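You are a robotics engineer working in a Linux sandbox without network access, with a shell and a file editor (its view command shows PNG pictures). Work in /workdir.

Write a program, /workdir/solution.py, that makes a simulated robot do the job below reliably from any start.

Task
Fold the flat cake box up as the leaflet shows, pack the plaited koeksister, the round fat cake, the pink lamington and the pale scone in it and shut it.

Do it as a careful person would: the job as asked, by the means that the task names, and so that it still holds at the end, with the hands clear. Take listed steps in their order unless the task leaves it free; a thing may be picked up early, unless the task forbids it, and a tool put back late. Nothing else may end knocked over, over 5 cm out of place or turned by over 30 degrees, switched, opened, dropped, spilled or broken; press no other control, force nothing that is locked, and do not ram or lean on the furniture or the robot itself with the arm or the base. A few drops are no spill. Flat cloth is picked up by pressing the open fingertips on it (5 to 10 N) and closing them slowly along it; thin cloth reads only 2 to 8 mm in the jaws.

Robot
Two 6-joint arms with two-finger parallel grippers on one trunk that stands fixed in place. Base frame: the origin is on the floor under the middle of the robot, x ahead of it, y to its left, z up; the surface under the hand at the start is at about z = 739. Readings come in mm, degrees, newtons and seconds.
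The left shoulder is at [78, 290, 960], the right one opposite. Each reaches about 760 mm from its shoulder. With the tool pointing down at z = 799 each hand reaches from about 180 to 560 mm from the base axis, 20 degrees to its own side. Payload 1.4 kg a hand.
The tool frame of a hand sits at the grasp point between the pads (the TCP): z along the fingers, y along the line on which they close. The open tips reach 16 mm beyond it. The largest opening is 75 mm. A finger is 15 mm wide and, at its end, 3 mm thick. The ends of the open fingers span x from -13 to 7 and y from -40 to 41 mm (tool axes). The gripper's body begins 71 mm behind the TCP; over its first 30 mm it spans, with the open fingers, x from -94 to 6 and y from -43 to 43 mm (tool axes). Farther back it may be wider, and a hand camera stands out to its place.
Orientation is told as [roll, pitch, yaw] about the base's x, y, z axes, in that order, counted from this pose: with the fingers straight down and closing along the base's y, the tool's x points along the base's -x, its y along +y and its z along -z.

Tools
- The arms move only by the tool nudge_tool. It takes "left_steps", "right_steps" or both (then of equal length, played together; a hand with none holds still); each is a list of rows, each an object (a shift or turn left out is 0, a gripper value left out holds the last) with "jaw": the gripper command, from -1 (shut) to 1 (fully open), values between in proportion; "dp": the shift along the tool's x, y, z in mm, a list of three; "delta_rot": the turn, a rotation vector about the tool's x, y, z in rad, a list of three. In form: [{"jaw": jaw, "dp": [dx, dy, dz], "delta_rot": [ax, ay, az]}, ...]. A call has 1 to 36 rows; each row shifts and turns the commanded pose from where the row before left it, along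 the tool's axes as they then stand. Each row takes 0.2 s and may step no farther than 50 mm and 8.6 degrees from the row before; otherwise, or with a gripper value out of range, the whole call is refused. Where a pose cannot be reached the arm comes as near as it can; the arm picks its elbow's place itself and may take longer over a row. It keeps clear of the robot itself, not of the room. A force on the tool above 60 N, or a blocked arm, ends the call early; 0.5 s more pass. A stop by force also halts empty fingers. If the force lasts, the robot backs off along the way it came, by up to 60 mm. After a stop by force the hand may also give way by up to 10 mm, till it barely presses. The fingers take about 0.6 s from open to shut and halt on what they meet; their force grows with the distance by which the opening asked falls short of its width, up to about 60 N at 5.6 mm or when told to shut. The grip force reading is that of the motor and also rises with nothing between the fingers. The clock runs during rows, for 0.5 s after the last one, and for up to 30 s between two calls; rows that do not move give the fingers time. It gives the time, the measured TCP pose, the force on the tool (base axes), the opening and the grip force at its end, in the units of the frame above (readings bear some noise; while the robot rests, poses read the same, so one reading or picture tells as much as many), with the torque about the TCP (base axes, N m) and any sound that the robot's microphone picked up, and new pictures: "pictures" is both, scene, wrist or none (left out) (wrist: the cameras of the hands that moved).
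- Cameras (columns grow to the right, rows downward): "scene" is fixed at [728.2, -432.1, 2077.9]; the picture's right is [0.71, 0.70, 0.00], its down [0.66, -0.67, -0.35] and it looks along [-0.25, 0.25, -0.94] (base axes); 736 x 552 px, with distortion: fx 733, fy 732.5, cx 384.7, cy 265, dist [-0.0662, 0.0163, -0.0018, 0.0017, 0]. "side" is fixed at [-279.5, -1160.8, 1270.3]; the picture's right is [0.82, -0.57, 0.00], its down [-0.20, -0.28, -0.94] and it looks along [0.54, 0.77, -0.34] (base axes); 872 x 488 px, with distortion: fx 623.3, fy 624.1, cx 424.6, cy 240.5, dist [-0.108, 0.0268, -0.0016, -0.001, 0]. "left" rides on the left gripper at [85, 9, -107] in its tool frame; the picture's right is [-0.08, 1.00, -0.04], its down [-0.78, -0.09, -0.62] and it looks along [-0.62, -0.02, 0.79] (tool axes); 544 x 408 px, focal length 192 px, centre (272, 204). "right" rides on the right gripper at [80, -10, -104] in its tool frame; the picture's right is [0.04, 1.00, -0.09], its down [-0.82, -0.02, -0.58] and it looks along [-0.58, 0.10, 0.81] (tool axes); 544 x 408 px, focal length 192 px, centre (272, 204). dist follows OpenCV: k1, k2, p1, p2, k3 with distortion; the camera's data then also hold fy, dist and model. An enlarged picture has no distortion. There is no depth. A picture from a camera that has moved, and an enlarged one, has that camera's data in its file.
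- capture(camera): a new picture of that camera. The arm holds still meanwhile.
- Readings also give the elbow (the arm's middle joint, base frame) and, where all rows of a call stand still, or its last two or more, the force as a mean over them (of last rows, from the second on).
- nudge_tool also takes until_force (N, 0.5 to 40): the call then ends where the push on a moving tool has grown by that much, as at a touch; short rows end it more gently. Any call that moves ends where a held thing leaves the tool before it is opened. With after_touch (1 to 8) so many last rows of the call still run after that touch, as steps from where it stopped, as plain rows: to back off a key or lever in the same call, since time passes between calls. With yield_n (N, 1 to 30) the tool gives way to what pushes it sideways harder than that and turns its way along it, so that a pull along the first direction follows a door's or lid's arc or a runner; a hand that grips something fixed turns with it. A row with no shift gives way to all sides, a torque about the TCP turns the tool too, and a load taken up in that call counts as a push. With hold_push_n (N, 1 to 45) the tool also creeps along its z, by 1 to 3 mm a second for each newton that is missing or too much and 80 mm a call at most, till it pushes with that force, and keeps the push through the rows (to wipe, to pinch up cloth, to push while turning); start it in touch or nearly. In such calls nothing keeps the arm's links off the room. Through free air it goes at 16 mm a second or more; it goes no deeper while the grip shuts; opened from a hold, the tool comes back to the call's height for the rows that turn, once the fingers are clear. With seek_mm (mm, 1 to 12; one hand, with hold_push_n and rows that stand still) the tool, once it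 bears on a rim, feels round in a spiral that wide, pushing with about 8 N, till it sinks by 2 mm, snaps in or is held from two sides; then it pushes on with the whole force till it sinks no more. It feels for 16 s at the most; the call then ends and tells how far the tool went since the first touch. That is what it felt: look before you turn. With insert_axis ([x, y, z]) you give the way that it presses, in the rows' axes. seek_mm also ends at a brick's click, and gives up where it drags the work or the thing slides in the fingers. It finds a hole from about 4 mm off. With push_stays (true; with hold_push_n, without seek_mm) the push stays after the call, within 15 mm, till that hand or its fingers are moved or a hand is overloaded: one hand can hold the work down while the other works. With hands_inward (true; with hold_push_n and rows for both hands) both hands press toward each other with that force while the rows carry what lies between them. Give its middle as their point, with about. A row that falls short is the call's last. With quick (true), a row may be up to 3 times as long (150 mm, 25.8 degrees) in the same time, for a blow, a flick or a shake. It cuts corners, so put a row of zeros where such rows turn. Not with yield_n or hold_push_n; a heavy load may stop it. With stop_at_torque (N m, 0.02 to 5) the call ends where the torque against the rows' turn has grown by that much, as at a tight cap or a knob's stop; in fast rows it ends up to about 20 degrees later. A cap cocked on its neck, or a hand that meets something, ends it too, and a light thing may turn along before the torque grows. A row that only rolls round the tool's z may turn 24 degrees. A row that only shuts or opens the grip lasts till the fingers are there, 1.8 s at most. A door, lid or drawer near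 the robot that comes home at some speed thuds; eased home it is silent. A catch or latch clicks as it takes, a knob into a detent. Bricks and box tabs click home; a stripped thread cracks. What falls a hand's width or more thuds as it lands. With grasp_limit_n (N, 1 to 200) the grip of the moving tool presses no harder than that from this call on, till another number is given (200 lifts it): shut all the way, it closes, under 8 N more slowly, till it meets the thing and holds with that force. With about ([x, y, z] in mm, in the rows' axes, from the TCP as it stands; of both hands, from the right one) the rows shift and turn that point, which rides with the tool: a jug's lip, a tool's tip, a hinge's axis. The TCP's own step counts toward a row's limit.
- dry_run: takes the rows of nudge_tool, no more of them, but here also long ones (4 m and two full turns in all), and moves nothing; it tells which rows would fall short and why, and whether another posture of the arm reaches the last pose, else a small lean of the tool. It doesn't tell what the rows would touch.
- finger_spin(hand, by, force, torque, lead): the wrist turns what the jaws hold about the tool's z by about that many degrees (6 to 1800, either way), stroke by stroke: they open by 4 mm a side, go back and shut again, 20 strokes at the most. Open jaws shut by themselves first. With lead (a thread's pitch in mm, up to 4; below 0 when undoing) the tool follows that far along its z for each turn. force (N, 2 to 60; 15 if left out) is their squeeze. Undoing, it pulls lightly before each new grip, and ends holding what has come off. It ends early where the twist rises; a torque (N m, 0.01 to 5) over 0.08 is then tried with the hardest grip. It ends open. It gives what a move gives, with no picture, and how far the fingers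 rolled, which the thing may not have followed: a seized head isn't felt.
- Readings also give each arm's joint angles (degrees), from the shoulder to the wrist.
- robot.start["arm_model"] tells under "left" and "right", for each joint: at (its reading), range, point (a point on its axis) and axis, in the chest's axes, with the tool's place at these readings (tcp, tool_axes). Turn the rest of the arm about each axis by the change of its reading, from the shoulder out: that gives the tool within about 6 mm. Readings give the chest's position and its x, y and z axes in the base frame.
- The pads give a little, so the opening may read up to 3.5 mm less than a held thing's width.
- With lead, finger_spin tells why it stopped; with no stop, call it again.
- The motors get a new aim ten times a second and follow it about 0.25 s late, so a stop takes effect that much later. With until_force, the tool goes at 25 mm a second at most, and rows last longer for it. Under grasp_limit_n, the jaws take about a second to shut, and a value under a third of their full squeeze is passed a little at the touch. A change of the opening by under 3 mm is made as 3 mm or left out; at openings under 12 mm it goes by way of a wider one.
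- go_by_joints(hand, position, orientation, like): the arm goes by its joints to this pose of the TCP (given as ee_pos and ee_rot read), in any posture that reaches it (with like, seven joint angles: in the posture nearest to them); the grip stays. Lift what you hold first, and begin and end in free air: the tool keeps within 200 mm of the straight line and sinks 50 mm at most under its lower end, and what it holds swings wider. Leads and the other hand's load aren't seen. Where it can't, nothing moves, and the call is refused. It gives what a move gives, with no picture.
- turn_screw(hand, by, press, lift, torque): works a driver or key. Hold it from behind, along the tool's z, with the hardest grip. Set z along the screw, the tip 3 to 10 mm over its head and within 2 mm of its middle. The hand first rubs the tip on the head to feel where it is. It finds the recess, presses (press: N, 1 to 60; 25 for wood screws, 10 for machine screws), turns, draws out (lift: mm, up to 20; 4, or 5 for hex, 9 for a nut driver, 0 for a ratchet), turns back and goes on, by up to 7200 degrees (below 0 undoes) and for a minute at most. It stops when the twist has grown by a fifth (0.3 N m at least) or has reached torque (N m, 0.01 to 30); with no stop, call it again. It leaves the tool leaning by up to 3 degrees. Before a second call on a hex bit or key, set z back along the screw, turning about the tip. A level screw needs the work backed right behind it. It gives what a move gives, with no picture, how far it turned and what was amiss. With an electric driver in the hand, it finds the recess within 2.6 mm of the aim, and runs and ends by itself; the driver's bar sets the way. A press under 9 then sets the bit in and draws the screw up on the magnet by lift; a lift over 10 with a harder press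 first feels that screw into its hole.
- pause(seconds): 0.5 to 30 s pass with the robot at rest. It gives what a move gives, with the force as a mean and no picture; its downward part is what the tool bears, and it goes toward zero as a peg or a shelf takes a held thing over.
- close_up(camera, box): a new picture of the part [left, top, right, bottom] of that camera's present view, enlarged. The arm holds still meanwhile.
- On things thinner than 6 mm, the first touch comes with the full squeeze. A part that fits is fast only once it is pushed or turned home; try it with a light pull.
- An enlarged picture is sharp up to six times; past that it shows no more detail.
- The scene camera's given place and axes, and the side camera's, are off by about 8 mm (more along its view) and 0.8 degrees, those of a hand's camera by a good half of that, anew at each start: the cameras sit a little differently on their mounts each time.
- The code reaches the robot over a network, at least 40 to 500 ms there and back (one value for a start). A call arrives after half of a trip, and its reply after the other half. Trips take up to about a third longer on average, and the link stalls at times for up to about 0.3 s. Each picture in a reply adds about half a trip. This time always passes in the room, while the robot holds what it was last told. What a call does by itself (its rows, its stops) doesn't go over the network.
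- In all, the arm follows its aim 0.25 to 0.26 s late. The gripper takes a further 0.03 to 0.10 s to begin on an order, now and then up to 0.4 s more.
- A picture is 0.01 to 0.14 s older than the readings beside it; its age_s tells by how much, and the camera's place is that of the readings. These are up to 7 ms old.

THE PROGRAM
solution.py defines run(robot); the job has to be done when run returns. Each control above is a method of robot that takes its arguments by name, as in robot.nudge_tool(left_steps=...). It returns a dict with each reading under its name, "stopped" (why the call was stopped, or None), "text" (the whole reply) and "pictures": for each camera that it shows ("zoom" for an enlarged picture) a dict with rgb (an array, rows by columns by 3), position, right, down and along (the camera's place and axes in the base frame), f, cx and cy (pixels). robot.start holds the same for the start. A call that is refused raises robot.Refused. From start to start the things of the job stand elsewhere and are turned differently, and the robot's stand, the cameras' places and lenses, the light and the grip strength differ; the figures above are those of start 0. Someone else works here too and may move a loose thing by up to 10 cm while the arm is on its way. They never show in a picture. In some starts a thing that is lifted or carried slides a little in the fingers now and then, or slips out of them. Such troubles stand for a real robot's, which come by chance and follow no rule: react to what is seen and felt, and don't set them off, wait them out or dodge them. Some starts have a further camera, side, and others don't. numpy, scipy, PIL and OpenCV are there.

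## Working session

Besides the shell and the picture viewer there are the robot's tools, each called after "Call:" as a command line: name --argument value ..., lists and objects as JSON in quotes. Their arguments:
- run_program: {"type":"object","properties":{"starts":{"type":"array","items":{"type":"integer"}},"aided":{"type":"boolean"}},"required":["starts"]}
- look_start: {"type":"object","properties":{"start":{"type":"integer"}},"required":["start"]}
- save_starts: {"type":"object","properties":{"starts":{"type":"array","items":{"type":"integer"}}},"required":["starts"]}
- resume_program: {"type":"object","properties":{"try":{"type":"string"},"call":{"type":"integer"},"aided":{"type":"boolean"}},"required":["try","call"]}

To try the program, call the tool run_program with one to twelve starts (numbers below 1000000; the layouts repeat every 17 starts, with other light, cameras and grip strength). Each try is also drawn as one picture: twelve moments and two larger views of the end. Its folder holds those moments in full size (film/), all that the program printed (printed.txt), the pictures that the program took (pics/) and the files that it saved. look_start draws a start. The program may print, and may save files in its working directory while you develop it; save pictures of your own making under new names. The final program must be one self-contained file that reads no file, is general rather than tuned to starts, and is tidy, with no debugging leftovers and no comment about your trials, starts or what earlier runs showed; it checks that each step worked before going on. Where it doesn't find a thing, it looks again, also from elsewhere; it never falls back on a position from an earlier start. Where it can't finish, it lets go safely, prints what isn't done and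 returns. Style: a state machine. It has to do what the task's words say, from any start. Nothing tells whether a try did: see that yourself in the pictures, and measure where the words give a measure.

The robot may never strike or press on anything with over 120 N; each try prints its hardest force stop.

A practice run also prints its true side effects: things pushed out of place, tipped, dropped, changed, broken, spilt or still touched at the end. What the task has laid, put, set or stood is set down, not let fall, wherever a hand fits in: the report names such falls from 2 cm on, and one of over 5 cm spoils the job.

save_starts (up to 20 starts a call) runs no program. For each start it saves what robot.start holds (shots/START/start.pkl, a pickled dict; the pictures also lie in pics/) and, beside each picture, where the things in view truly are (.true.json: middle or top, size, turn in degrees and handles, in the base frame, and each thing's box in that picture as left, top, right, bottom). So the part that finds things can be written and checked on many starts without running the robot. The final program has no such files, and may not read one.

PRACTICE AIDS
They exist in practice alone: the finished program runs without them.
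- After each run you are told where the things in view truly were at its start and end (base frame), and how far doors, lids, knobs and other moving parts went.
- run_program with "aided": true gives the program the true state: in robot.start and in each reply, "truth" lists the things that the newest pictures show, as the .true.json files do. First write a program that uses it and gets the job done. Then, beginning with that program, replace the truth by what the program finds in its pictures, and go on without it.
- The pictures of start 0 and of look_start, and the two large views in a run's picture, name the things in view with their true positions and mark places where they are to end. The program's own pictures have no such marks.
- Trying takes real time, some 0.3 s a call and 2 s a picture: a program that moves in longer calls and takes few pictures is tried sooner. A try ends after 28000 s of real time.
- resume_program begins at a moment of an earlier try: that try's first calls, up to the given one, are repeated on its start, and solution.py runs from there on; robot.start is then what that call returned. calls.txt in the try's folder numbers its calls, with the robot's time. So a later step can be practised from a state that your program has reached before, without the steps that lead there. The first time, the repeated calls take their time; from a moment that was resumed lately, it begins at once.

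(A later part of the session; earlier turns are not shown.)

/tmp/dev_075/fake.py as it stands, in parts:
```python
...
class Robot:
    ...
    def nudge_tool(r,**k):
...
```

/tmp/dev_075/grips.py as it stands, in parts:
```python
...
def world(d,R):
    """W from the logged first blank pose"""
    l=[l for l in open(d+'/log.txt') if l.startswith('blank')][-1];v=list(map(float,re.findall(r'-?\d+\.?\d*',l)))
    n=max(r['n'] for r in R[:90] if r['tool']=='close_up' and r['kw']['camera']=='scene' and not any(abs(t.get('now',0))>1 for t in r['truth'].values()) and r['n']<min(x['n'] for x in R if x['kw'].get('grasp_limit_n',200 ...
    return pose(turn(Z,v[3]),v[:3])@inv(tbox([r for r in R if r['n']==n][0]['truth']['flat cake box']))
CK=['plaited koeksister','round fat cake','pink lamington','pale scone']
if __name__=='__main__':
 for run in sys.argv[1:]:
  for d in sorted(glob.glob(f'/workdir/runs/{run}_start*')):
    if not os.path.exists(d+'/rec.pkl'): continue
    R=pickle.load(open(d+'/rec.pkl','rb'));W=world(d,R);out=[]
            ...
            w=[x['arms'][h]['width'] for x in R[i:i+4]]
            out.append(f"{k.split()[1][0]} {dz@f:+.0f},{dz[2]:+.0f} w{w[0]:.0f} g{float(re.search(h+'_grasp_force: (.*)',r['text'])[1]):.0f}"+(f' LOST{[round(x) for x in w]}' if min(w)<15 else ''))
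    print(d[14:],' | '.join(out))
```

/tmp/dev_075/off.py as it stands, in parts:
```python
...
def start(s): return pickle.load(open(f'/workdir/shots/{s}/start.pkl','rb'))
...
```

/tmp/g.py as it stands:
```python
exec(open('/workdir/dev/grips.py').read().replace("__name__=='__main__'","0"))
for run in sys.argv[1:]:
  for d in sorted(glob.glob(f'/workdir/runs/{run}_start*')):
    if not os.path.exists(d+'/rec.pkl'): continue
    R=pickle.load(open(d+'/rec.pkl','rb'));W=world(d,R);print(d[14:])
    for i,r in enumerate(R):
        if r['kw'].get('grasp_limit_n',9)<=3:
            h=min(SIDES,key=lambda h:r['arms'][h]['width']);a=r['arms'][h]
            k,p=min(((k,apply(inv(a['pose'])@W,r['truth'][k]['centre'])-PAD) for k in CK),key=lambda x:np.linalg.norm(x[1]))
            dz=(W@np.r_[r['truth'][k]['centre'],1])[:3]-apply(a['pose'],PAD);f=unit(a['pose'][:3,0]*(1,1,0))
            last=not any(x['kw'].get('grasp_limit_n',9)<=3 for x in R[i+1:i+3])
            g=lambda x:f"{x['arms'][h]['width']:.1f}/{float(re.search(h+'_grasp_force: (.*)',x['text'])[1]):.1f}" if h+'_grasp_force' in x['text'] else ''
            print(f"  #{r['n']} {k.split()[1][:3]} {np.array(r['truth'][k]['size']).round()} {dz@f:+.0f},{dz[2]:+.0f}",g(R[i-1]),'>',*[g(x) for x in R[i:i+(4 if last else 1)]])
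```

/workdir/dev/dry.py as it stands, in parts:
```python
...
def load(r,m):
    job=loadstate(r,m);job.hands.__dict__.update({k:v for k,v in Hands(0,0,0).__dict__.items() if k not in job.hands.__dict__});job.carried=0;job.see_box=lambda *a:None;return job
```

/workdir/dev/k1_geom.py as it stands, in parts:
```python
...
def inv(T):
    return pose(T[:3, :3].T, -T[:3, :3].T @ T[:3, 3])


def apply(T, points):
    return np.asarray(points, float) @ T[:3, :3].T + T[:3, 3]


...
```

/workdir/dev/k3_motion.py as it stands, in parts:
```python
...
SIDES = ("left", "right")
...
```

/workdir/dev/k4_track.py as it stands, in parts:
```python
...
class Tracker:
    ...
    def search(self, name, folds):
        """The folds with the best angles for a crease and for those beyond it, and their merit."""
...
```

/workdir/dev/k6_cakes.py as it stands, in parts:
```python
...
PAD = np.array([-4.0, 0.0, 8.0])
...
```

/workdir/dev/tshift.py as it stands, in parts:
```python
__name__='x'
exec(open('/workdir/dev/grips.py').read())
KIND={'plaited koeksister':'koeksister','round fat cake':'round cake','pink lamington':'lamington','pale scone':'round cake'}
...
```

```bash
cd /workdir; python3 /tmp/g.py 082 085 086 087 | grep -E "koe" | cut -c1-80
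```

```text
  #523 koe [91. 32. 20.] +2,-5 41.0/0.0 > 31.5/2.5 31.5/2.2 31.5/2.2 31.5/2.8
  #649 koe [93. 33. 19.] -1,-2 40.7/0.1 > 31.9/0.8
  #651 koe [93. 33. 19.] -1,-2 39.1/0.1 > 29.6/3.1 29.6/3.0 29.6/3.1 29.6/3.3
  #557 koe [89. 31. 19.] +1,+1 41.0/0.0 > 28.8/4.4 28.8/4.7 28.8/4.7 28.8/4.7
  #587 koe [86. 30. 21.] -2,-5 41.0/0.2 > 28.6/2.8 28.6/2.8 28.6/2.7 28.5/2.6
  #570 koe [89. 31. 22.] -6,-1 40.9/0.0 > 29.2/2.1 29.2/1.6 29.2/2.0 29.5/3.1
  #634 koe [91. 32. 21.] +0,+0 40.7/0.0 > 31.1/2.1 31.1/2.0 31.1/1.8 31.1/1.9
  #639 koe [87. 31. 22.] -2,-2 41.1/0.1 > 29.2/1.0
  #641 koe [87. 31. 22.] -2,-2 36.4/0.0 > 29.6/1.9 29.9/3.0 29.9/3.2 29.9/2.7
  #627 koe [84. 30. 19.] -6,-4 41.0/0.0 > 28.5/3.6 28.5/3.2 28.5/3.3 28.5/3.2
  #639 koe [92. 32. 21.] +2,-1 41.4/0.0 > 28.4/5.0 28.4/4.8 28.4/4.5 28.4/5.0
  #528 koe [91. 32. 20.] -3,+1 40.7/0.0 > 30.8/1.5 31.1/2.3 31.1/1.9 31.1/2.3
  #596 koe [93. 33. 19.] +1,-4 53.5/0.0 > 31.7/1.8 31.7/1.4 1.1/0.1 0.0/40.8
  #592 koe [89. 31. 22.] -6,+1 49.6/0.0 > 27.0/5.1 27.0/5.4 27.0/5.4 27.0/5.5
  #675 koe [84. 30. 19.] -6,-2 49.9/0.0 > 28.5/2.5 28.5/1.9 28.5/2.5 28.5/2.3
  #557 koe [91. 32. 20.] -6,-1 49.9/0.1 > 27.8/3.9 27.8/4.5 27.8/4.4 27.8/3.3
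  #647 koe [92. 32. 20.] -2,-4 51.9/0.1 > 29.0/4.1 29.0/4.2 29.0/3.8 29.0/4.3
  #623 koe [86. 30. 20.] +0,-1 50.0/0.1 > 28.4/1.8 28.4/1.7 28.4/2.1 28.6/3.2
  #605 koe [94. 33. 20.] -3,-1 49.4/0.2 > 30.7/2.1 30.7/1.7 30.7/1.7 30.9/1.9
  #737 koe [93. 33. 19.] -1,-4 52.6/0.0 > 32.2/3.4 32.2/3.4 32.2/3.5 32.2/2.4
  #558 koe [89. 31. 19.] +0,+1 49.5/0.1 > 30.8/2.6 30.8/2.4 30.8/3.0 30.8/3.0
  #595 koe [93. 33. 19.] -4,-2 51.9/0.1 > 29.4/2.8 29.4/2.5 29.4/2.5 29.4/2.2
  #541 koe [91. 32. 20.] -8,-1 49.9/0.1 > 27.4/4.3 27.4/5.1 27.4/5.4 27.4/4.8
  #623 koe [87. 31. 19.] -6,-3 52.0/0.1 > 30.2/1.7 30.2/2.0 30.2/2.1 30.2/1.5
  #624 koe [86. 30. 21.] -2,-3 51.4/0.1 > 30.6/1.7 30.6/2.2 30.6/1.5 30.6/1.7
  #571 koe [89. 31. 22.] -5,-1 49.6/0.1 > 30.8/2.0 30.8/1.3 30.8/1.4 30.8/1.2
  #650 koe [91. 32. 21.] -5,+0 49.8/0.0 > 27.1/4.2 25.4/4.8 25.4/4.7 25.4/4.9
  #600 koe [87. 31. 22.] -3,-1 49.5/0.0 > 28.5/3.9 28.5/4.1 28.5/4.3 28.5/4.7
  #568 koe [84. 30. 19.] -5,-4 52.1/0.1 > 26.6/3.3 26.6/3.2 26.6/3.0 26.6/3.4
  #579 koe [83. 29. 21.] +1,-2 50.2/0.2 > 28.1/0.8 28.1/1.3 28.1/1.5 28.1/1.3
  #579 koe [86. 30. 20.] -4,-3 49.7/0.2 > 28.3/3.0 28.3/3.3 28.3/3.0 28.3/3.0
  #605 koe [84. 30. 20.] -6,-0 50.0/0.0 > 28.6/3.1 28.6/3.5 28.6/3.2 28.6/3.4
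  #534 koe [84. 30. 21.] -2,-3 50.2/0.1 > 28.4/1.8 28.4/1.6 28.4/1.9 28.4/2.4
  #771 koe [92. 32. 21.] -3,-1 49.6/0.1 > 23.2/7.0 23.6/6.2 23.6/6.3 23.6/5.5
  #573 koe [91. 32. 20.] -6,-3 49.9/0.0 > 31.3/1.1 31.3/1.4 31.3/1.6 31.3/1.2
  #606 koe [87. 31. 19.] -1,-4 51.5/0.1 > 29.8/0.5
  #608 koe [87. 31. 19.] -2,-4 51.8/0.0 > 27.5/4.1 27.5/4.2 27.5/3.8 27.5/4.0
  #698 koe [92. 32. 20.] -2,-2 49.6/0.1 > 31.1/2.7 31.1/1.8 31.1/2.9 31.1/3.4
  #583 koe [86. 30. 20.] +1,-0 50.0/0.0 > 28.5/2.9 28.3/2.6 28.3/3.1 28.3/2.5
  #589 koe [94. 33. 20.] -4,-1 49.8/0.2 > 30.9/1.0 30.9/1.5 31.1/2.1 31.1/1.3
  #603 koe [93. 33. 19.] -4,-3 52.0/0.1 > 33.3/0.7
  #605 koe [93. 33. 19.] -4,-3 51.2/0.0 > 30.7/4.8 30.7/5.4 30.7/6.2 30.7/5.3
  #558 koe [89. 31. 19.] -1,+0 49.9/0.1 > 29.3/2.1 29.3/1.6 29.3/1.5 29.3/1.2
Run 075: 3 tries OOM-killed (programs run in this 4 GB sandbox) -> keep memory low, <=10 starts per call
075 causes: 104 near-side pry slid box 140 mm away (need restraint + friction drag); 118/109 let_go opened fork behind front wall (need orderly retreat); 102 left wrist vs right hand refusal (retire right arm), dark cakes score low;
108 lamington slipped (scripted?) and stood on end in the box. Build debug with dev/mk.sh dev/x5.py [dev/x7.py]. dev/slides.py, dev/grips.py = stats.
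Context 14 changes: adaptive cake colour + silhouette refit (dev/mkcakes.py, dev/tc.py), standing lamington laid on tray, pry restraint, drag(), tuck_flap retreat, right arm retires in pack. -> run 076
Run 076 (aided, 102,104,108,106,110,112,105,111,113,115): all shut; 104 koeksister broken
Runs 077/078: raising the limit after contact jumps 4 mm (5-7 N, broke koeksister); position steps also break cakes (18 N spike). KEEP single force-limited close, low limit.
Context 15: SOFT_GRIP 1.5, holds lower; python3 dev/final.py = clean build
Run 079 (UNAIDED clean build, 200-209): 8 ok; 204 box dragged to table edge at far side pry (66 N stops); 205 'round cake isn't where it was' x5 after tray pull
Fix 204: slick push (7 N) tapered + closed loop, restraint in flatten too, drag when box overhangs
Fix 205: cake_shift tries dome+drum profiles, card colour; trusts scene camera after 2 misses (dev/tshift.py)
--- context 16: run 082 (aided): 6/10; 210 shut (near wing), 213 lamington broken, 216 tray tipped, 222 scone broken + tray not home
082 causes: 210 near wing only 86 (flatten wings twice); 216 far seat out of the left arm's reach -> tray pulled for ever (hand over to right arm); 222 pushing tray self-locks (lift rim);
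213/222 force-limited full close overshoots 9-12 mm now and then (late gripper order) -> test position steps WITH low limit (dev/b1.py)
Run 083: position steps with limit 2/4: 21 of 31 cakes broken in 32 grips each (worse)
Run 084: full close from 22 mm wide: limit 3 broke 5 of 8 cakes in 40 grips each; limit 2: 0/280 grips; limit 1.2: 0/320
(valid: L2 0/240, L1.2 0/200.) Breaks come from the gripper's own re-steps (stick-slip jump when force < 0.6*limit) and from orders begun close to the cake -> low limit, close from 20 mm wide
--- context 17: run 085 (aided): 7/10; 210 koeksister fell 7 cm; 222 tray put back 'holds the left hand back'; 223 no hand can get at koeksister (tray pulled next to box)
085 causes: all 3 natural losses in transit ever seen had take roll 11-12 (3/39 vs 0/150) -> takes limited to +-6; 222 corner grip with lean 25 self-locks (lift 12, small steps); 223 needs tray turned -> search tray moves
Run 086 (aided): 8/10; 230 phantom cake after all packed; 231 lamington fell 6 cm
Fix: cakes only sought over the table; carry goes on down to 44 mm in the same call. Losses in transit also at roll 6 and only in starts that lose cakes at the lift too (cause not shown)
```

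```bash
cd /workdir; cat dev/b1.py; ls runs | grep -E "^0(77|78|83|84)"; cat runs/084*/printed.txt | head -60
```

```text
OUT=[]
def trial(arm,cake,take,name):
    rig=job.rig;rnd=np.random.default_rng(1)
    def jaws(ws,**kw):
        t=rig.reply['t'];r=rig.call('nudge_tool',left_steps=[arm.row(arm.aim,w) for w in ws],**kw);_REC.clear();_LOG.clear()
        if r['stopped']: arm.halt();job.right.halt()
        return (ws[-1],arm.width,arm.grip,bool(r['stopped']),r['t']-t)
    c=np.array(_TRUTH['flat cake box']['centre'][:2]);L=min((((428,-132),2),((360,-262),3),((411,-175),2),((323,-163),3),((319,-180),1.2),((406,-145),1.2)),key=lambda v:np.linalg.norm(c-v[0]))[1]
    for n in range(40):
        w=min(75,cake.width+22)-rnd.uniform(0,2);rig.move(arm,[Step(take.pose)],opening=w,rest=2)
        OUT.append((name,L,[(w,arm.width,0,0,0),jaws([0],grasp_limit_n=L)],jaws([0]*7,grasp_limit_n=1)))
    rig.play(job.right,[np.r_[AIM,75]],20)
def main(robot):
    global job,AIM
    job=Job(robot);job.look_over();job.W=job.box.pose@inv(true_box());job.learn(job.left,8);arm=job.left;rig=job.rig;P=job.packer
    cakes=job.see_cakes();AIM=job.right.aim
    for k,cake in enumerate(cakes):
        block=job.room.fixtures.pop(k);H=P.holds(arm,cake,20)
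        if H:
            take=max(H.values(),key=lambda h:h[0])[1]
            job.room.go(arm,above(take,45),rest=1,grasp_limit_n=FULL_GRIP);rig.move(arm,[above(take,25),take],12)
            t=min((t for n,t in _TRUTH.items() if 'box' not in n and 'tray' not in n and 'centre' in t),key=lambda t:np.linalg.norm(apply(job.W,t['centre'])-take.pose[:3,3]))
            trial(arm,cake,take,(t['name'],t['size']));_pk.dump(OUT,open('grips.pkl','wb'))
            rig.move(arm,[take]*4+[above(take,60)],12,take.opening)
        job.room.fixtures[k]=block
077_start104
077_start113
077_start3
078_start10
078_start113
083_start10
083_start11
083_start113
083_start13
083_start4
083_start5
083_start7
083_start9
084_start113
084_start13
084_start4
084_start5
084_start7
084_start9
```

```bash
cd /workdir; cat > /tmp/q.py <<'E'
import pickle,glob,numpy as np,collections
for f in sorted(glob.glob('runs/084*/grips.pkl')):
    O=pickle.load(open(f,'rb'));S=collections.defaultdict(list)
    for name,L,a,b in O: S[(name[0].split()[1],tuple(np.round(name[1])),L)].append((a[0][1],a[1][1],a[1][2],a[1][4],b[1],b[2]))
    for k,v in S.items():
        v=np.array(v)
        print(f[9:18],k[0][:4],np.array(k[1]),k[2],'w0 %.0f'%v[:,0].mean(),'w1',np.percentile(v[:,1],[0,50,100]).round(),'t',np.percentile(v[:,3],[0,50,100]).round(1),'w2',np.percentile(v[:,4],[0,10,50,100]).round(1),'F',np.percentile(v[:,5],[0,50,90,100]).round(1))
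E
python3 /tmp/q.py; sed -n '/^class Rig/,/^class Room/p' dev/k3_motion.py
```

```text
start113/ koek [87. 31. 22.] 1.2 w0 51 w1 [28. 30. 31.] t [2.1 2.3 2.5] w2 [27.9 28.1 29.6 30.6] F [0.5 1.5 2.4 3.7]
start113/ lami [43. 37. 26.] 1.2 w0 68 w1 [38. 41. 42.] t [2.3 2.6 3.4] w2 [37.8 40.4 41.  42.1] F [0.6 1.2 1.9 4. ]
start113/ scon [54. 54. 28.] 1.2 w0 74 w1 [0. 0. 1.] t [5.1 5.3 5.7] w2 [0. 0. 0. 1.] F [ 0.  14.6 28.1 40.7]
start113/ fat [52. 52. 27.] 1.2 w0 74 w1 [0. 0. 0.] t [5.1 5.4 5.7] w2 [0. 0. 0. 0.] F [ 0.  10.4 36.7 43.9]
start13/g fat [56. 56. 26.] 1.2 w0 74 w1 [49. 52. 53.] t [2.1 2.3 3. ] w2 [44.5 49.4 51.4 53. ] F [ 0.4  1.5  3.5 10.7]
start13/g scon [47. 47. 29.] 1.2 w0 72 w1 [42. 44. 46.] t [2.5 2.8 2.9] w2 [41.  42.  44.5 45.5] F [0.8 2.  3.3 5. ]
start13/g koek [83. 29. 21.] 1.2 w0 51 w1 [26. 27. 30.] t [2.3 2.5 2.8] w2 [24.5 26.5 27.2 29.8] F [1.  2.  3.  6.7]
start13/g lami [48. 41. 26.] 1.2 w0 68 w1 [0. 0. 1.] t [4.9 5.  5.4] w2 [0. 0. 0. 1.] F [ 0.  11.8 32.4 45.5]
start4/gr scon [49. 49. 28.] 2 w0 72 w1 [42. 45. 47.] t [2.4 2.7 3.2] w2 [42.2 42.5 44.5 45.9] F [0.9 2.  3.8 4.2]
start4/gr koek [86. 30. 20.] 2 w0 51 w1 [28. 31. 33.] t [2.  2.2 2.6] w2 [27.5 29.1 30.8 33.3] F [1.2 2.2 4.4 5.7]
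start4/gr lami [43. 37. 26.] 2 w0 64 w1 [37. 40. 42.] t [2.2 2.5 2.9] w2 [37.4 38.1 40.5 42.5] F [1.1 2.1 4.3 5.7]
start4/gr fat [55. 55. 28.] 2 w0 74 w1 [ 0. 17. 23.] t [5.3 5.7 5.8] w2 [ 0.   0.  16.7 22.8] F [ 0.   2.  16.6 30. ]
start5/gr fat [55. 55. 28.] 3 w0 74 w1 [47. 50. 52.] t [2.3 2.5 3.3] w2 [46.8 47.9 49.  50. ] F [1.6 2.3 3.5 4.7]
start5/gr scon [47. 47. 26.] 3 w0 72 w1 [30. 33. 43.] t [2.7 3.6 4.3] w2 [26.9 28.8 32.2 41.8] F [0.2 4.2 6.5 7.9]
start5/gr koek [94. 33. 20.] 3 w0 51 w1 [21. 24. 28.] t [2.3 2.7 3.3] w2 [20.4 20.8 22.8 28.2] F [ 1.5  5.   6.1 23.2]
start5/gr lami [45. 39. 26.] 3 w0 68 w1 [30. 36. 42.] t [2.5 3.  3.5] w2 [27.7 31.6 35.3 42.1] F [ 1.8  3.8  5.1 18.5]
start7/gr koek [89. 31. 19.] 2 w0 51 w1 [26. 30. 31.] t [2.  2.2 2.7] w2 [25.9 29.4 30.2 31.4] F [1.4 2.8 3.3 5.2]
start7/gr fat [53. 53. 27.] 2 w0 74 w1 [46. 48. 50.] t [2.1 2.4 2.6] w2 [44.5 46.2 46.8 48.6] F [1.  2.3 3.  3.9]
start7/gr lami [46. 40. 27.] 2 w0 68 w1 [39. 44. 46.] t [2.2 2.5 3.2] w2 [38.6 39.8 43.7 46.1] F [1.1 2.8 3.3 4.9]
start9/gr scon [53. 53. 26.] 3 w0 74 w1 [47. 48. 50.] t [2.1 2.2 2.8] w2 [44.5 46.2 46.9 48. ] F [1.9 2.8 3.4 4.7]
start9/gr fat [49. 49. 27.] 3 w0 72 w1 [42. 44. 46.] t [2.2 2.4 2.6] w2 [41.8 42.  42.6 45.5] F [1.5 3.3 4.1 4.4]
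start9/gr koek [89. 31. 22.] 3 w0 51 w1 [18. 21. 26.] t [2.2 2.7 3.5] w2 [17.8 18.7 20.4 24.8] F [1.1 3.  5.8 6.2]
start9/gr lami [46. 40. 27.] 3 w0 68 w1 [36. 41. 45.] t [2.2 2.4 3.2] w2 [33.4 35.8 40.  45.2] F [1.6 3.1 4.6 5.5]
class Rig:
    """Both arms and the cameras."""

    def __init__(self, robot):
        self.robot = robot
        self.reply, self.clicks = robot.start, 0
        self.arms = {side: Arm(side, robot.start) for side in SIDES}
        self.left, self.right = self.arms["left"], self.arms["right"]
        self.cameras = {name: View(robot.start["pictures"][name]) for name in ("scene", *SIDES)}

    def other(self, arm):
        return self.left if arm is self.right else self.right

    def call(self, tool, **arguments):
        try:
            reply = getattr(self.robot, tool)(**arguments)
        except self.robot.Refused as refusal:
            log('REFUSED',refusal)
            raise Trouble("%s was refused: %s" % (tool, refusal)) from refusal
        self.clicks += sum(line.count("click") for line in reply["text"].splitlines() if line.startswith("heard"))
        if "left_ee_pos" in reply:
            self.reply = reply
            for arm in self.arms.values():
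                arm.note(reply)
        return reply

    def play(self, arm, stops, speed, rest=0, tries=4, **options):
        """Take an arm through stops (six joints and the opening), at no more than speed mm a row.

        What gives way between the jaws ends a call early; both arms then go on from where they were."""
        path = [np.r_[arm.aim, arm.opening]]
        for stop in stops:
            fine = np.linspace(path[-1], stop, 9)
            poses = [forward(arm.side, q)[0] for q in fine]
            costs = np.cumsum([0] + [max(np.divide(gap(a, b), (speed, min(7.2, speed / 2)))) + 1e-6
                                     for a, b in zip(poses, poses[1:])])
            shares = np.interp(np.linspace(0, costs[-1], int(costs[-1]) + 2)[1:], costs, np.linspace(0, 1, 9))
            path += list(fine[0] + shares[:, None] * (stop - fine[0]))
        path = path[1:] + path[-1:] * rest
        other = self.other(arm)
        other_stop = np.r_[other.aim, other.opening]
        for first in range(0, len(path), 36):
            rows = [arm.row(stop[:6], stop[6]) for stop in path[first:first + 36]]
            reply = self.call("nudge_tool", **{arm.side + "_steps": rows}, **options)
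            if reply["stopped"]:
                for halted in (arm, other):
                    halted.halt()
                    self.settle(halted)
                gave_way = re.search(r"row (\d+).*left the tool", reply["stopped"])
                if not gave_way:
                    raise Trouble(reply["stopped"])
                self.play(other, [other_stop], 20)
                if not tries:
                    raise GaveWay("what the jaws hold keeps giving way")
                return self.play(arm, path[first + int(gave_way[1]) - 1:], speed, tries=tries - 1, **options)
            if "out of reach" in reply["text"]:
                self.settle(arm)
                raise Trouble("the %s arm fell short" % arm.side)

    def move(self, arm, steps, speed=25.0, opening=None, rest=0, **options):
        """Take a hand through steps along straight lines; an opening given here holds from the start and for all."""
        if opening is not None:
            arm.opening = opening
        elif steps and (steps[0].opening or 0) > arm.width:
            arm.opening = arm.width
        stops = [np.r_[arm.aim, arm.opening]]
        for step in steps:
            a, b = forward(arm.side, stops[-1])[0], forward(arm.side, arm.aim_at(step))[0]
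            count = int(max(np.divide(gap(a, b), (0.97 * speed, 0.97 * min(7.2, speed / 2))))) + 1
            goal = step.opening if opening is None and step.opening is not None else stops[-1][6]
            stops += [np.r_[inverse(arm.side, blend(a, b, s))[0], stops[-1][6] + s * (goal - stops[-1][6])]
                      for s in np.arange(1, count + 1) / count]
        self.play(arm, stops[1:] or stops, speed, rest, **options)

    def guide(self, arm, steps, strain=30.0, **options):
        """Take a hand through steps against a light load, making up each time for how far it has stayed behind."""
        boost = arm.aim - arm.q
        for step in steps:
            goal = arm.aim_at(step)
            self.play(arm, [np.r_[goal + boost, arm.opening if step.opening is None else step.opening]], 12, **options)
            boost += 0.8 * (goal - arm.q)
            log('  strain',gap(forward(arm.side, arm.aim)[0], arm.reading)[0],'lag',gap(forward(arm.side, goal)[0], arm.reading)[0])
            if gap(forward(arm.side, goal + boost)[0], arm.reading)[0] > strain:
                self.play(arm, [np.r_[arm.q, arm.opening]], 12)
                raise Trouble("something holds the %s hand back" % arm.side)

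    def settle(self, arm):
        """After a call that was cut short, the motors may aim elsewhere than was thought; have them aim at where the hand is."""
        here, q, arm.sure = arm.reading, arm.q, False
        place = {key: list(self.reply[arm.side + name]) for key, name in
                 (("position", "_ee_pos"), ("orientation", "_ee_rot"), ("like", "_joint angles"))}
        with contextlib.suppress(Trouble):
            self.call("go_by_joints", hand=arm.side, **place)
            arm.command, arm.aim, arm.lead, arm.sure = here, q, np.zeros(6), True

    def wait(self, seconds):
        self.call("pause", seconds=seconds)

    def look(self, name, points=None):
        """A new picture from a camera, enlarged to the part that shows these points."""
        camera = self.cameras[name]
        if name in SIDES:
            camera.pose = self.arms[name].pose @ self.arms[name].mount
        if points is None:
            picture = self.call("capture", camera=name)["pictures"][name]
        else:
            size = np.array(camera.rgb.shape[1::-1])
            pixels = np.clip(camera.project(points), 0, size)
            half = size / 2 * max(0.15, (np.ptp(pixels, axis=0) / size).max())
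            middle = np.clip((pixels.min(0) + pixels.max(0)) / 2, half, size - half)
            part = np.r_[middle - half, middle + half].round().astype(int).tolist()
            picture = self.call("close_up", camera=name, box=part)["pictures"]["zoom"]
        view = View(picture, camera.palette)
        view.pose = camera.pose
        return view


class Room:
```

```bash
cd /workdir; cat > /tmp/l.py <<'E'
exec(open('/workdir/dev/grips.py').read().replace("__name__=='__main__'","0"))
for run in sys.argv[1:]:
  for d in sorted(glob.glob(f'/workdir/runs/{run}_start*')):
    if not os.path.exists(d+'/rec.pkl'): continue
    R=pickle.load(open(d+'/rec.pkl','rb'));W=world(d,R)
    for i,r in enumerate(R):
        if r['kw'].get('grasp_limit_n',9)<=3 and not any(x['kw'].get('grasp_limit_n',9)<=3 for x in R[i+1:i+3]):
            h=min(SIDES,key=lambda h:r['arms'][h]['width']);a=r['arms'][h]
            k,p=min(((k,apply(inv(a['pose'])@W,r['truth'][k]['centre'])-PAD) for k in CK),key=lambda x:np.linalg.norm(x[1]))
            lost=[j for j,x in enumerate(R[i:i+4]) if 'left the tool' in x['text']]
            w=[x['arms'][h]['width'] for x in R[i:i+4]]
            if lost or min(w)<w[0]-4:
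                print(d[14:],k)
                for x in R[i:i+5]:
                    b=x['arms'][h];m=re.search(r'row (\d+)',x['text'])
                    print('  ',x['n'],'t%.1f'%float(re.search(r'^t: (.*)',x['text'],re.M)[1]) if 't: ' in x['text'] else '',len(x['kw'].get(h+'_steps',[])),m and m[1],b['pose'][:3,3].round(),(apply(inv(b['pose'])@W,x['truth'][k]['centre'])-PAD).round(),b['width'],re.findall(h+'_grasp_force: (.*)',x['text']),re.findall('heard.*',x['text']))
E
python3 /tmp/l.py 075 076 082 085 086 087
```

```text
075_start108 pink lamington
   525 t1326.9 0 None [647. 167. 771.] [6. 0. 2.] 39.8 ['4.0'] []
   526 t1329.5 0 None [631. 170. 841.] [6. 0. 3.] 39.8 ['3.8'] []
   527 t1335.5 0 21 [ 462. -104.  836.] [38. 14. 44.] 11.5 ['0.0'] []
   528 t1336.4 0 None [ 462. -104.  836.] [39. 14. 44.] 0.0 ['12.6'] []
   529 t1337.3 0 None [ 462. -104.  836.] [39. 14. 44.] 0.0 ['11.9'] []
076_start113 pale scone
   508 t1318.5 0 None [612. 325. 772.] [ 9. -1.  1.] 49.7 ['2.6'] []
   509 t1321.5 0 9 [599. 324. 843.] [ 51. -46.  49.] 36.1 ['0.0'] []
   510 t1322.4 0 None [600. 325. 844.] [ 51. -47.  50.] 21.2 ['0.1'] []
   511 t1323.2 0 None [599. 325. 843.] [ 50. -47.  50.] 8.5 ['0.1'] []
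   512 t1324.1 0 None [600. 324. 843.] [ 51. -46.  49.] 0.8 ['0.0'] []
076_start113 pale scone
   529 t1361.6 0 None [567. 315. 773.] [ 9. -1.  2.] 51.5 ['2.1'] []
   530 t1364.0 0 None [554. 316. 844.] [ 7. -1.  3.] 51.5 ['2.3'] []
   531 t1367.6 0 9 [578. 131. 848.] [88. 16. 51.] 23.1 ['0.0'] []
   532 t1368.4 0 None [584. 134. 847.] [85.  9. 50.] 11.1 ['0.1'] []
   533 t1369.3 0 None [584. 132. 848.] [86.  9. 50.] 0.0 ['8.8'] []
082_start210 round fat cake
   539 t1302.3 0 None [626. 126. 765.] [1. 2. 2.] 45.6 ['1.8'] []
   540 t1304.8 0 9 [618. 129. 827.] [ 61. -37.  33.] 35.1 ['0.0'] []
   541 t1305.6 0 None [618. 130. 828.] [ 60. -37.  34.] 23.1 ['0.0'] []
   542 t1306.4 0 None [618. 128. 830.] [ 63. -35.  36.] 11.1 ['0.0'] []
   543 t1307.2 0 None [618. 129. 827.] [ 60. -35.  34.] 0.0 ['7.9'] []
082_start216 pink lamington
   606 t1564.7 0 None [708. 260. 772.] [ 1.  1. 11.] 45.2 ['1.4'] []
   607 t1567.3 0 4 [707. 261. 796.] [14. -4. 31.] 17.2 ['0.0'] []
   608 t1568.3 0 None [707. 261. 802.] [17. -7. 35.] 0.0 ['8.3'] []
   609 t1569.2 0 None [707. 261. 801.] [17. -6. 35.] 0.0 ['7.9'] []
   610 t1570.2 0 None [707. 261. 801.] [17. -6. 35.] 0.0 ['8.1'] []
082_start222 pink lamington
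   555 t1341.4 0 None [602.  -1. 775.] [ 3.  2. 10.] 49.9 ['1.9'] []
   556 t1343.2 0 5 [603.   1. 807.] [22. -9. 34.] 33.1 ['0.1'] []
   557 t1344.0 0 None [602.   1. 809.] [23. -9. 36.] 21.2 ['0.1'] []
   558 t1344.8 0 None [603.   2. 811.] [ 23. -11.  37.] 8.5 ['0.0'] []
   559 t1345.6 0 None [603.   0. 812.] [ 24. -10.  38.] 0.9 ['0.0'] []
085_start210 plaited koeksister
   596 t1469.5 0 None [619. 291. 767.] [ 1. -1.  4.] 31.7 ['1.8'] []
   597 t1472.0 0 None [604. 291. 835.] [ 1. -1.  5.] 31.7 ['1.4'] []
   598 t1478.8 0 24 [375. -96. 838.] [15. 17. 75.] 1.1 ['0.1'] []
   599 t1479.6 0 None [375. -96. 838.] [14. 17. 75.] 0.0 ['40.8'] []
   600 t1480.4 0 None [375. -96. 838.] [14. 17. 75.] 0.0 ['41.2'] []
085_start228 pale scone
   590 t1459.7 0 None [623. 325. 764.] [ 5. -2. -2.] 56.6 ['1.1'] []
   591 t1462.2 0 None [604. 322. 831.] [20.  6. 65.] 29.2 ['0.0'] []
   592 t1467.9 0 None [ 387. -170.  832.] [ 500.  183. -161.] 0.0 ['6.7'] []
   593 t1468.8 0 None [ 388. -170.  832.] [ 499.  183. -162.] 0.0 ['6.5'] []
   594 t1469.5 0 None [ 388. -170.  832.] [ 499.  183. -161.] 0.0 ['6.5'] []
085_start228 pale scone
   607 t1505.7 0 None [617. 326. 764.] [ 3. -3. -1.] 58.1 ['1.4'] []
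   608 t1508.1 0 None [601. 323. 832.] [20.  4. 65.] 30.0 ['0.0'] []
   609 t1513.9 0 None [ 385. -172.  830.] [ 501.  181. -161.] 0.4 ['0.1'] []
   610 t1514.8 0 None [ 385. -171.  829.] [ 500.  182. -161.] 0.4 ['0.1'] []
   611 t1515.6 0 None [ 385. -171.  829.] [ 500.  182. -161.] 0.4 ['0.1'] []
085_start228 pale scone
   624 t1551.8 0 None [614. 325. 764.] [ 5. -2. -2.] 55.4 ['1.7'] []
   625 t1554.2 0 None [597. 324. 831.] [ 8. -0. 15.] 44.5 ['2.4'] []
   626 t1560.0 0 None [ 386. -173.  832.] [ 7.  1. 14.] 44.5 ['1.8'] []
   627 t1562.6 0 None [ 395. -187.  775.] [ 6.  2. 10.] 44.5 ['2.4'] []
   628 t1566.2 0 None [ 385. -172.  830.] [16. 12. 66.] 57.7 ['0.0'] []
086_start210 pink lamington
   521 t1313.8 0 None [638. 189. 762.] [-3. -0.  2.] 39.5 ['2.2'] []
   522 t1317.3 0 None [627. 192. 835.] [-2. -1.  2.] 39.5 ['2.7'] []
   523 t1321.3 0 11 [544.  45. 868.] [51. -0. 96.] 11.1 ['0.1'] ['heard: thud']
   524 t1322.1 0 None [539.  37. 862.] [47. 14. 91.] 0.0 ['7.6'] []
   525 t1322.9 0 None [539.  37. 862.] [47. 14. 91.] 0.0 ['8.3'] []
086_start231 pink lamington
   560 t1526.9 0 None [504. 235. 767.] [-2. -0.  2.] 45.5 ['1.8'] []
   561 t1530.5 0 None [492. 236. 837.] [-1.  1.  3.] 45.5 ['1.3'] []
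   562 t1535.9 0 16 [427. -83. 836.] [32.  7. 57.] 19.1 ['0.0'] []
   563 t1536.9 0 None [427. -84. 836.] [33.  7. 57.] 0.0 ['8.6'] []
   564 t1537.9 0 None [427. -83. 835.] [31.  7. 56.] 0.0 ['9.6'] []
086_start231 pink lamington
   598 t1627.9 0 None [442. 231. 768.] [ 2. -1.  1.] 45.5 ['2.3'] []
   599 t1632.2 0 14 [429. 233. 836.] [ 43. -12.  56.] 22.4 ['0.0'] []
   600 t1633.3 0 None [430. 235. 836.] [ 44. -14.  56.] 2.6 ['0.0'] []
   601 t1634.3 0 None [430. 234. 836.] [ 44. -13.  56.] 0.0 ['42.6'] []
   602 t1635.2 0 None [430. 234. 836.] [ 44. -13.  56.] 0.0 ['42.5'] []
087_start236 pale scone
   550 t1414.2 0 None [385. 340. 761.] [-5.  2.  0.] 46.2 ['1.5'] []
   551 t1417.7 0 None [375. 339. 832.] [-4.  2.  0.] 46.2 ['0.8'] []
   552 t1421.5 0 10 [465. 160. 867.] [126. -27.  54.] 14.0 ['0.0'] ['heard: thud']
   553 t1422.4 0 None [473. 155. 857.] [130. -28.  44.] 0.0 ['14.8'] []
   554 t1423.3 0 None [473. 155. 857.] [130. -27.  44.] 0.0 ['14.5'] []
087_start236 pale scone
   571 t1466.4 0 None [380. 213. 760.] [-5.  4. -1.] 48.9 ['1.0'] []
   572 t1469.9 0 None [375. 216. 833.] [-1.  2.  6.] 43.5 ['3.3'] []
   573 t1474.6 0 None [ 370. -156.  803.] [-0.  1.  6.] 43.5 ['2.7'] []
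   574 t1476.5 0 None [ 372. -158.  767.] [-0.  0.  6.] 43.5 ['2.1'] []
   575 t1479.6 0 None [ 367. -148.  832.] [19.  5. 69.] 56.4 ['0.0'] []
087_start236 pink lamington
   588 t1511.7 0 None [423. 270. 760.] [-6.  0.  1.] 39.2 ['1.4'] []
   589 t1515.2 0 None [412. 271. 833.] [-6.  0.  1.] 39.2 ['1.1'] []
   590 t1520.0 0 None [446. -96. 803.] [-3.  0. -0.] 39.2 ['1.1'] []
   591 t1522.4 0 None [445. -97. 761.] [-3.  1.  1.] 34.8 ['13.5'] []
   592 t1526.3 0 None [438. -88. 830.] [29.  8. 63.] 47.8 ['0.0'] []
087_start237 pink lamington
   513 t1313.3 0 None [383. 252. 769.] [-0. -1.  5.] 44.6 ['1.7'] []
   514 t1316.7 0 None [371. 253. 841.] [-1.  0.  5.] 44.6 ['2.2'] []
   515 t1322.3 0 19 [ 468. -116.  824.] [43. -5. 42.] 16.2 ['0.0'] []
   516 t1323.2 0 None [ 468. -116.  824.] [43. -5. 41.] 0.0 ['32.7'] []
   517 t1324.0 0 None [ 468. -116.  823.] [43. -5. 41.] 0.0 ['32.7'] []
087_start242 pale scone
   532 t1485.2 0 None [592. 294. 758.] [ 2.  0. -5.] 46.9 ['0.3'] []
   533 t1488.8 0 None [578. 295. 827.] [ 1. -2. -2.] 41.6 ['3.3'] []
   534 t1494.3 0 None [ 430. -153.  799.] [-3.  3. -3.] 41.6 ['2.6'] []
   535 t1496.3 0 None [ 429. -152.  757.] [-2.  3. -3.] 41.6 ['3.2'] []
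   536 t1499.5 0 None [ 423. -145.  828.] [31.  6. 62.] 54.7 ['0.1'] []
087_start242 round fat cake
   549 t1532.3 0 None [431. 330. 758.] [-0. -4. -3.] 50.9 ['1.0'] []
   550 t1535.9 0 None [418. 327. 830.] [ 5. -3.  4.] 46.5 ['2.5'] []
   551 t1541.6 0 None [ 362. -151.  798.] [3. 2. 4.] 46.5 ['2.2'] []
   552 t1543.7 0 None [ 365. -156.  763.] [3. 2. 3.] 46.4 ['1.9'] []
   553 t1546.9 0 None [ 358. -144.  829.] [30. 11. 63.] 59.5 ['0.2'] []
```

```bash
cd /workdir; cp solution.py /tmp/debug087.py; cat > solution.py <<'E'
def run(robot):
    t=robot.start['t']
    def go(ws,**kw):
        nonlocal t
        r=robot.nudge_tool(left_steps=[{'jaw':w/37.5-1,'dp':[0,0,0.3*(-1)**k]} if mv else {'jaw':w/37.5-1} for k,w in enumerate(ws)],**kw)
        s='%.0f/%.1f'%(r['left_width'],r['t']-t);t=r['t'];return s
    for mv in (0,1):
      for L in (1.3,5):
        for w in (26,10,3,0):
            mv0=mv;mv=0;go([75],grasp_limit_n=200);mv=mv0
            print(mv,L,w,go([w],grasp_limit_n=L),go([w]),go([w]))
E
```

```text
(no output)
```

Call:
run_program --starts '[238]' --aided true

```text
start 238: the program ran to its end; ended at 133 s after 64 calls; force stops 0; side effects: none; picture: runs/088_start238/film.png
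truly, at the start (base frame, mm): flat cake box middle [359.0, -237.0, 740.0], turned 178.0 degrees; plaited koeksister middle [391.0, 74.0, 753.0], turned -19.0 degrees; flat cake box inside top [359.0, -239.0, 742.0], turned 178.0 degrees; round fat cake middle [437.0, 127.0, 758.0], turned -175.0 degrees; pink lamington middle [520.0, 161.0, 758.0], turned -27.0 degrees; pale scone middle [551.0, 233.0, 756.0], turned 106.0 degrees; enamel cake tray middle [485.0, 144.0, 745.0], turned -49.0 degrees; flat cake box right front ear middle [250.0, -126.0, 740.0], turned to -0.0 degrees (shut 90.0, open 0.0); flat cake box inner wall middle [364.0, -72.0, 740.0], turned to -0.0 degrees (shut 90.0, open 0.0); flat cake box wall top middle [363.0, -101.0, 740.0], turned to -0.0 degrees (shut 90.0, open 0.0); flat cake box front wall middle [362.0, -130.0, 740.0], turned to -0.0 degrees (shut 90.0, open 0.0); flat cake box right side middle [247.0, -234.0, 740.0], turned to 0.0 degrees (shut 90.0, open 0.0); flat cake box left front ear middle [474.0, -133.0, 740.0], turned to -0.0 degrees (shut 90.0, open 0.0); flat cake box right back ear middle [244.0, -340.0, 740.0], turned to 0.0 degrees (shut 90.0, open 0.0); flat cake box left side middle [471.0, -240.0, 740.0], turned to 0.0 degrees (shut 90.0, open 0.0); flat cake box back wall middle [356.0, -344.0, 740.0], turned to -0.0 degrees (shut 90.0, open 0.0)
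truly, at the end (base frame, mm): flat cake box middle [359.0, -237.0, 740.0], turned 178.0 degrees; plaited koeksister middle [391.0, 74.0, 753.0], turned -19.0 degrees; flat cake box inside top [359.0, -239.0, 742.0], turned 178.0 degrees; round fat cake middle [437.0, 127.0, 758.0], turned -175.0 degrees; pink lamington middle [520.0, 161.0, 758.0], turned -27.0 degrees; pale scone middle [551.0, 233.0, 756.0], turned 106.0 degrees; enamel cake tray middle [485.0, 144.0, 745.0], turned -49.0 degrees; flat cake box right front ear middle [250.0, -126.0, 740.0], turned to -0.0 degrees (shut 90.0, open 0.0); flat cake box inner wall middle [364.0, -72.0, 740.0], turned to -0.0 degrees (shut 90.0, open 0.0); flat cake box wall top middle [363.0, -101.0, 740.0], turned to -0.0 degrees (shut 90.0, open 0.0); flat cake box front wall middle [362.0, -130.0, 740.0], turned to -0.0 degrees (shut 90.0, open 0.0); flat cake box right side middle [247.0, -234.0, 740.0], turned to 0.0 degrees (shut 90.0, open 0.0); flat cake box left front ear middle [474.0, -133.0, 740.0], turned to -0.0 degrees (shut 90.0, open 0.0); flat cake box right back ear middle [244.0, -340.0, 740.0], turned to 0.0 degrees (shut 90.0, open 0.0); flat cake box left side middle [471.0, -240.0, 740.0], turned to 0.0 degrees (shut 90.0, open 0.0); flat cake box back wall middle [356.0, -344.0, 740.0], turned to -0.0 degrees (shut 90.0, open 0.0)
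truly, parts that move: flat cake box right front ear turns from 90 (shut) to 0 (open) degrees: -0 at the start, -0 to -0 on the way, -0 at the end; flat cake box inner wall turns from 90 (shut) to 0 (open) degrees: -0 at the start, -0 to -0 on the way, -0 at the end; flat cake box wall top turns from 90 (shut) to 0 (open) degrees: -0 at the start, -0 to -0 on the way, -0 at the end; flat cake box front wall turns from 90 (shut) to 0 (open) degrees: -0 at the start, -0 to -0 on the way, -0 at the end; flat cake box right side turns from 90 (shut) to 0 (open) degrees: 0 at the start, 0 to 0 on the way, 0 at the end; flat cake box left front ear turns from 90 (shut) to 0 (open) degrees: -0 at the start, -0 to -0 on the way, -0 at the end; flat cake box right back ear turns from 90 (shut) to 0 (open) degrees: 0 at the start, 0 to 0 on the way, 0 at the end; flat cake box left side turns from 90 (shut) to 0 (open) degrees: 0 at the start, 0 to 0 on the way, 0 at the end
0 1.3 26 24/3.8 24/1.4 24/1.5
0 1.3 10 11/4.8 11/0.9 11/0.9
0 1.3 3 1/6.2 4/1.4 0/1.7
0 1.3 0 0/5.3 0/0.9 0/0.9
0 5 26 26/3.9 26/0.9 26/0.9
0 5 10 10/5.3 10/0.9 10/1.1
0 5 3 4/5.7 4/0.9 4/0.9
0 5 0 0/5.4 0/0.9 0/0.9
1 1.3 26 24/3.8 27/1.4 24/1.4
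1 1.3 10 8/4.8 10/1.4 10/0.9
1 1.3 3 2/5.8 2/0.9 2/0.9
1 1.3 0 0/5.2 0/0.9 0/0.9
1 5 26 27/3.8 27/0.8 27/0.9
1 5 10 11/4.9 11/0.9 11/0.9
1 5 3 4/5.7 4/0.9 4/0.9
1 5 0 0/5.2 0/0.9 0/0.9
```

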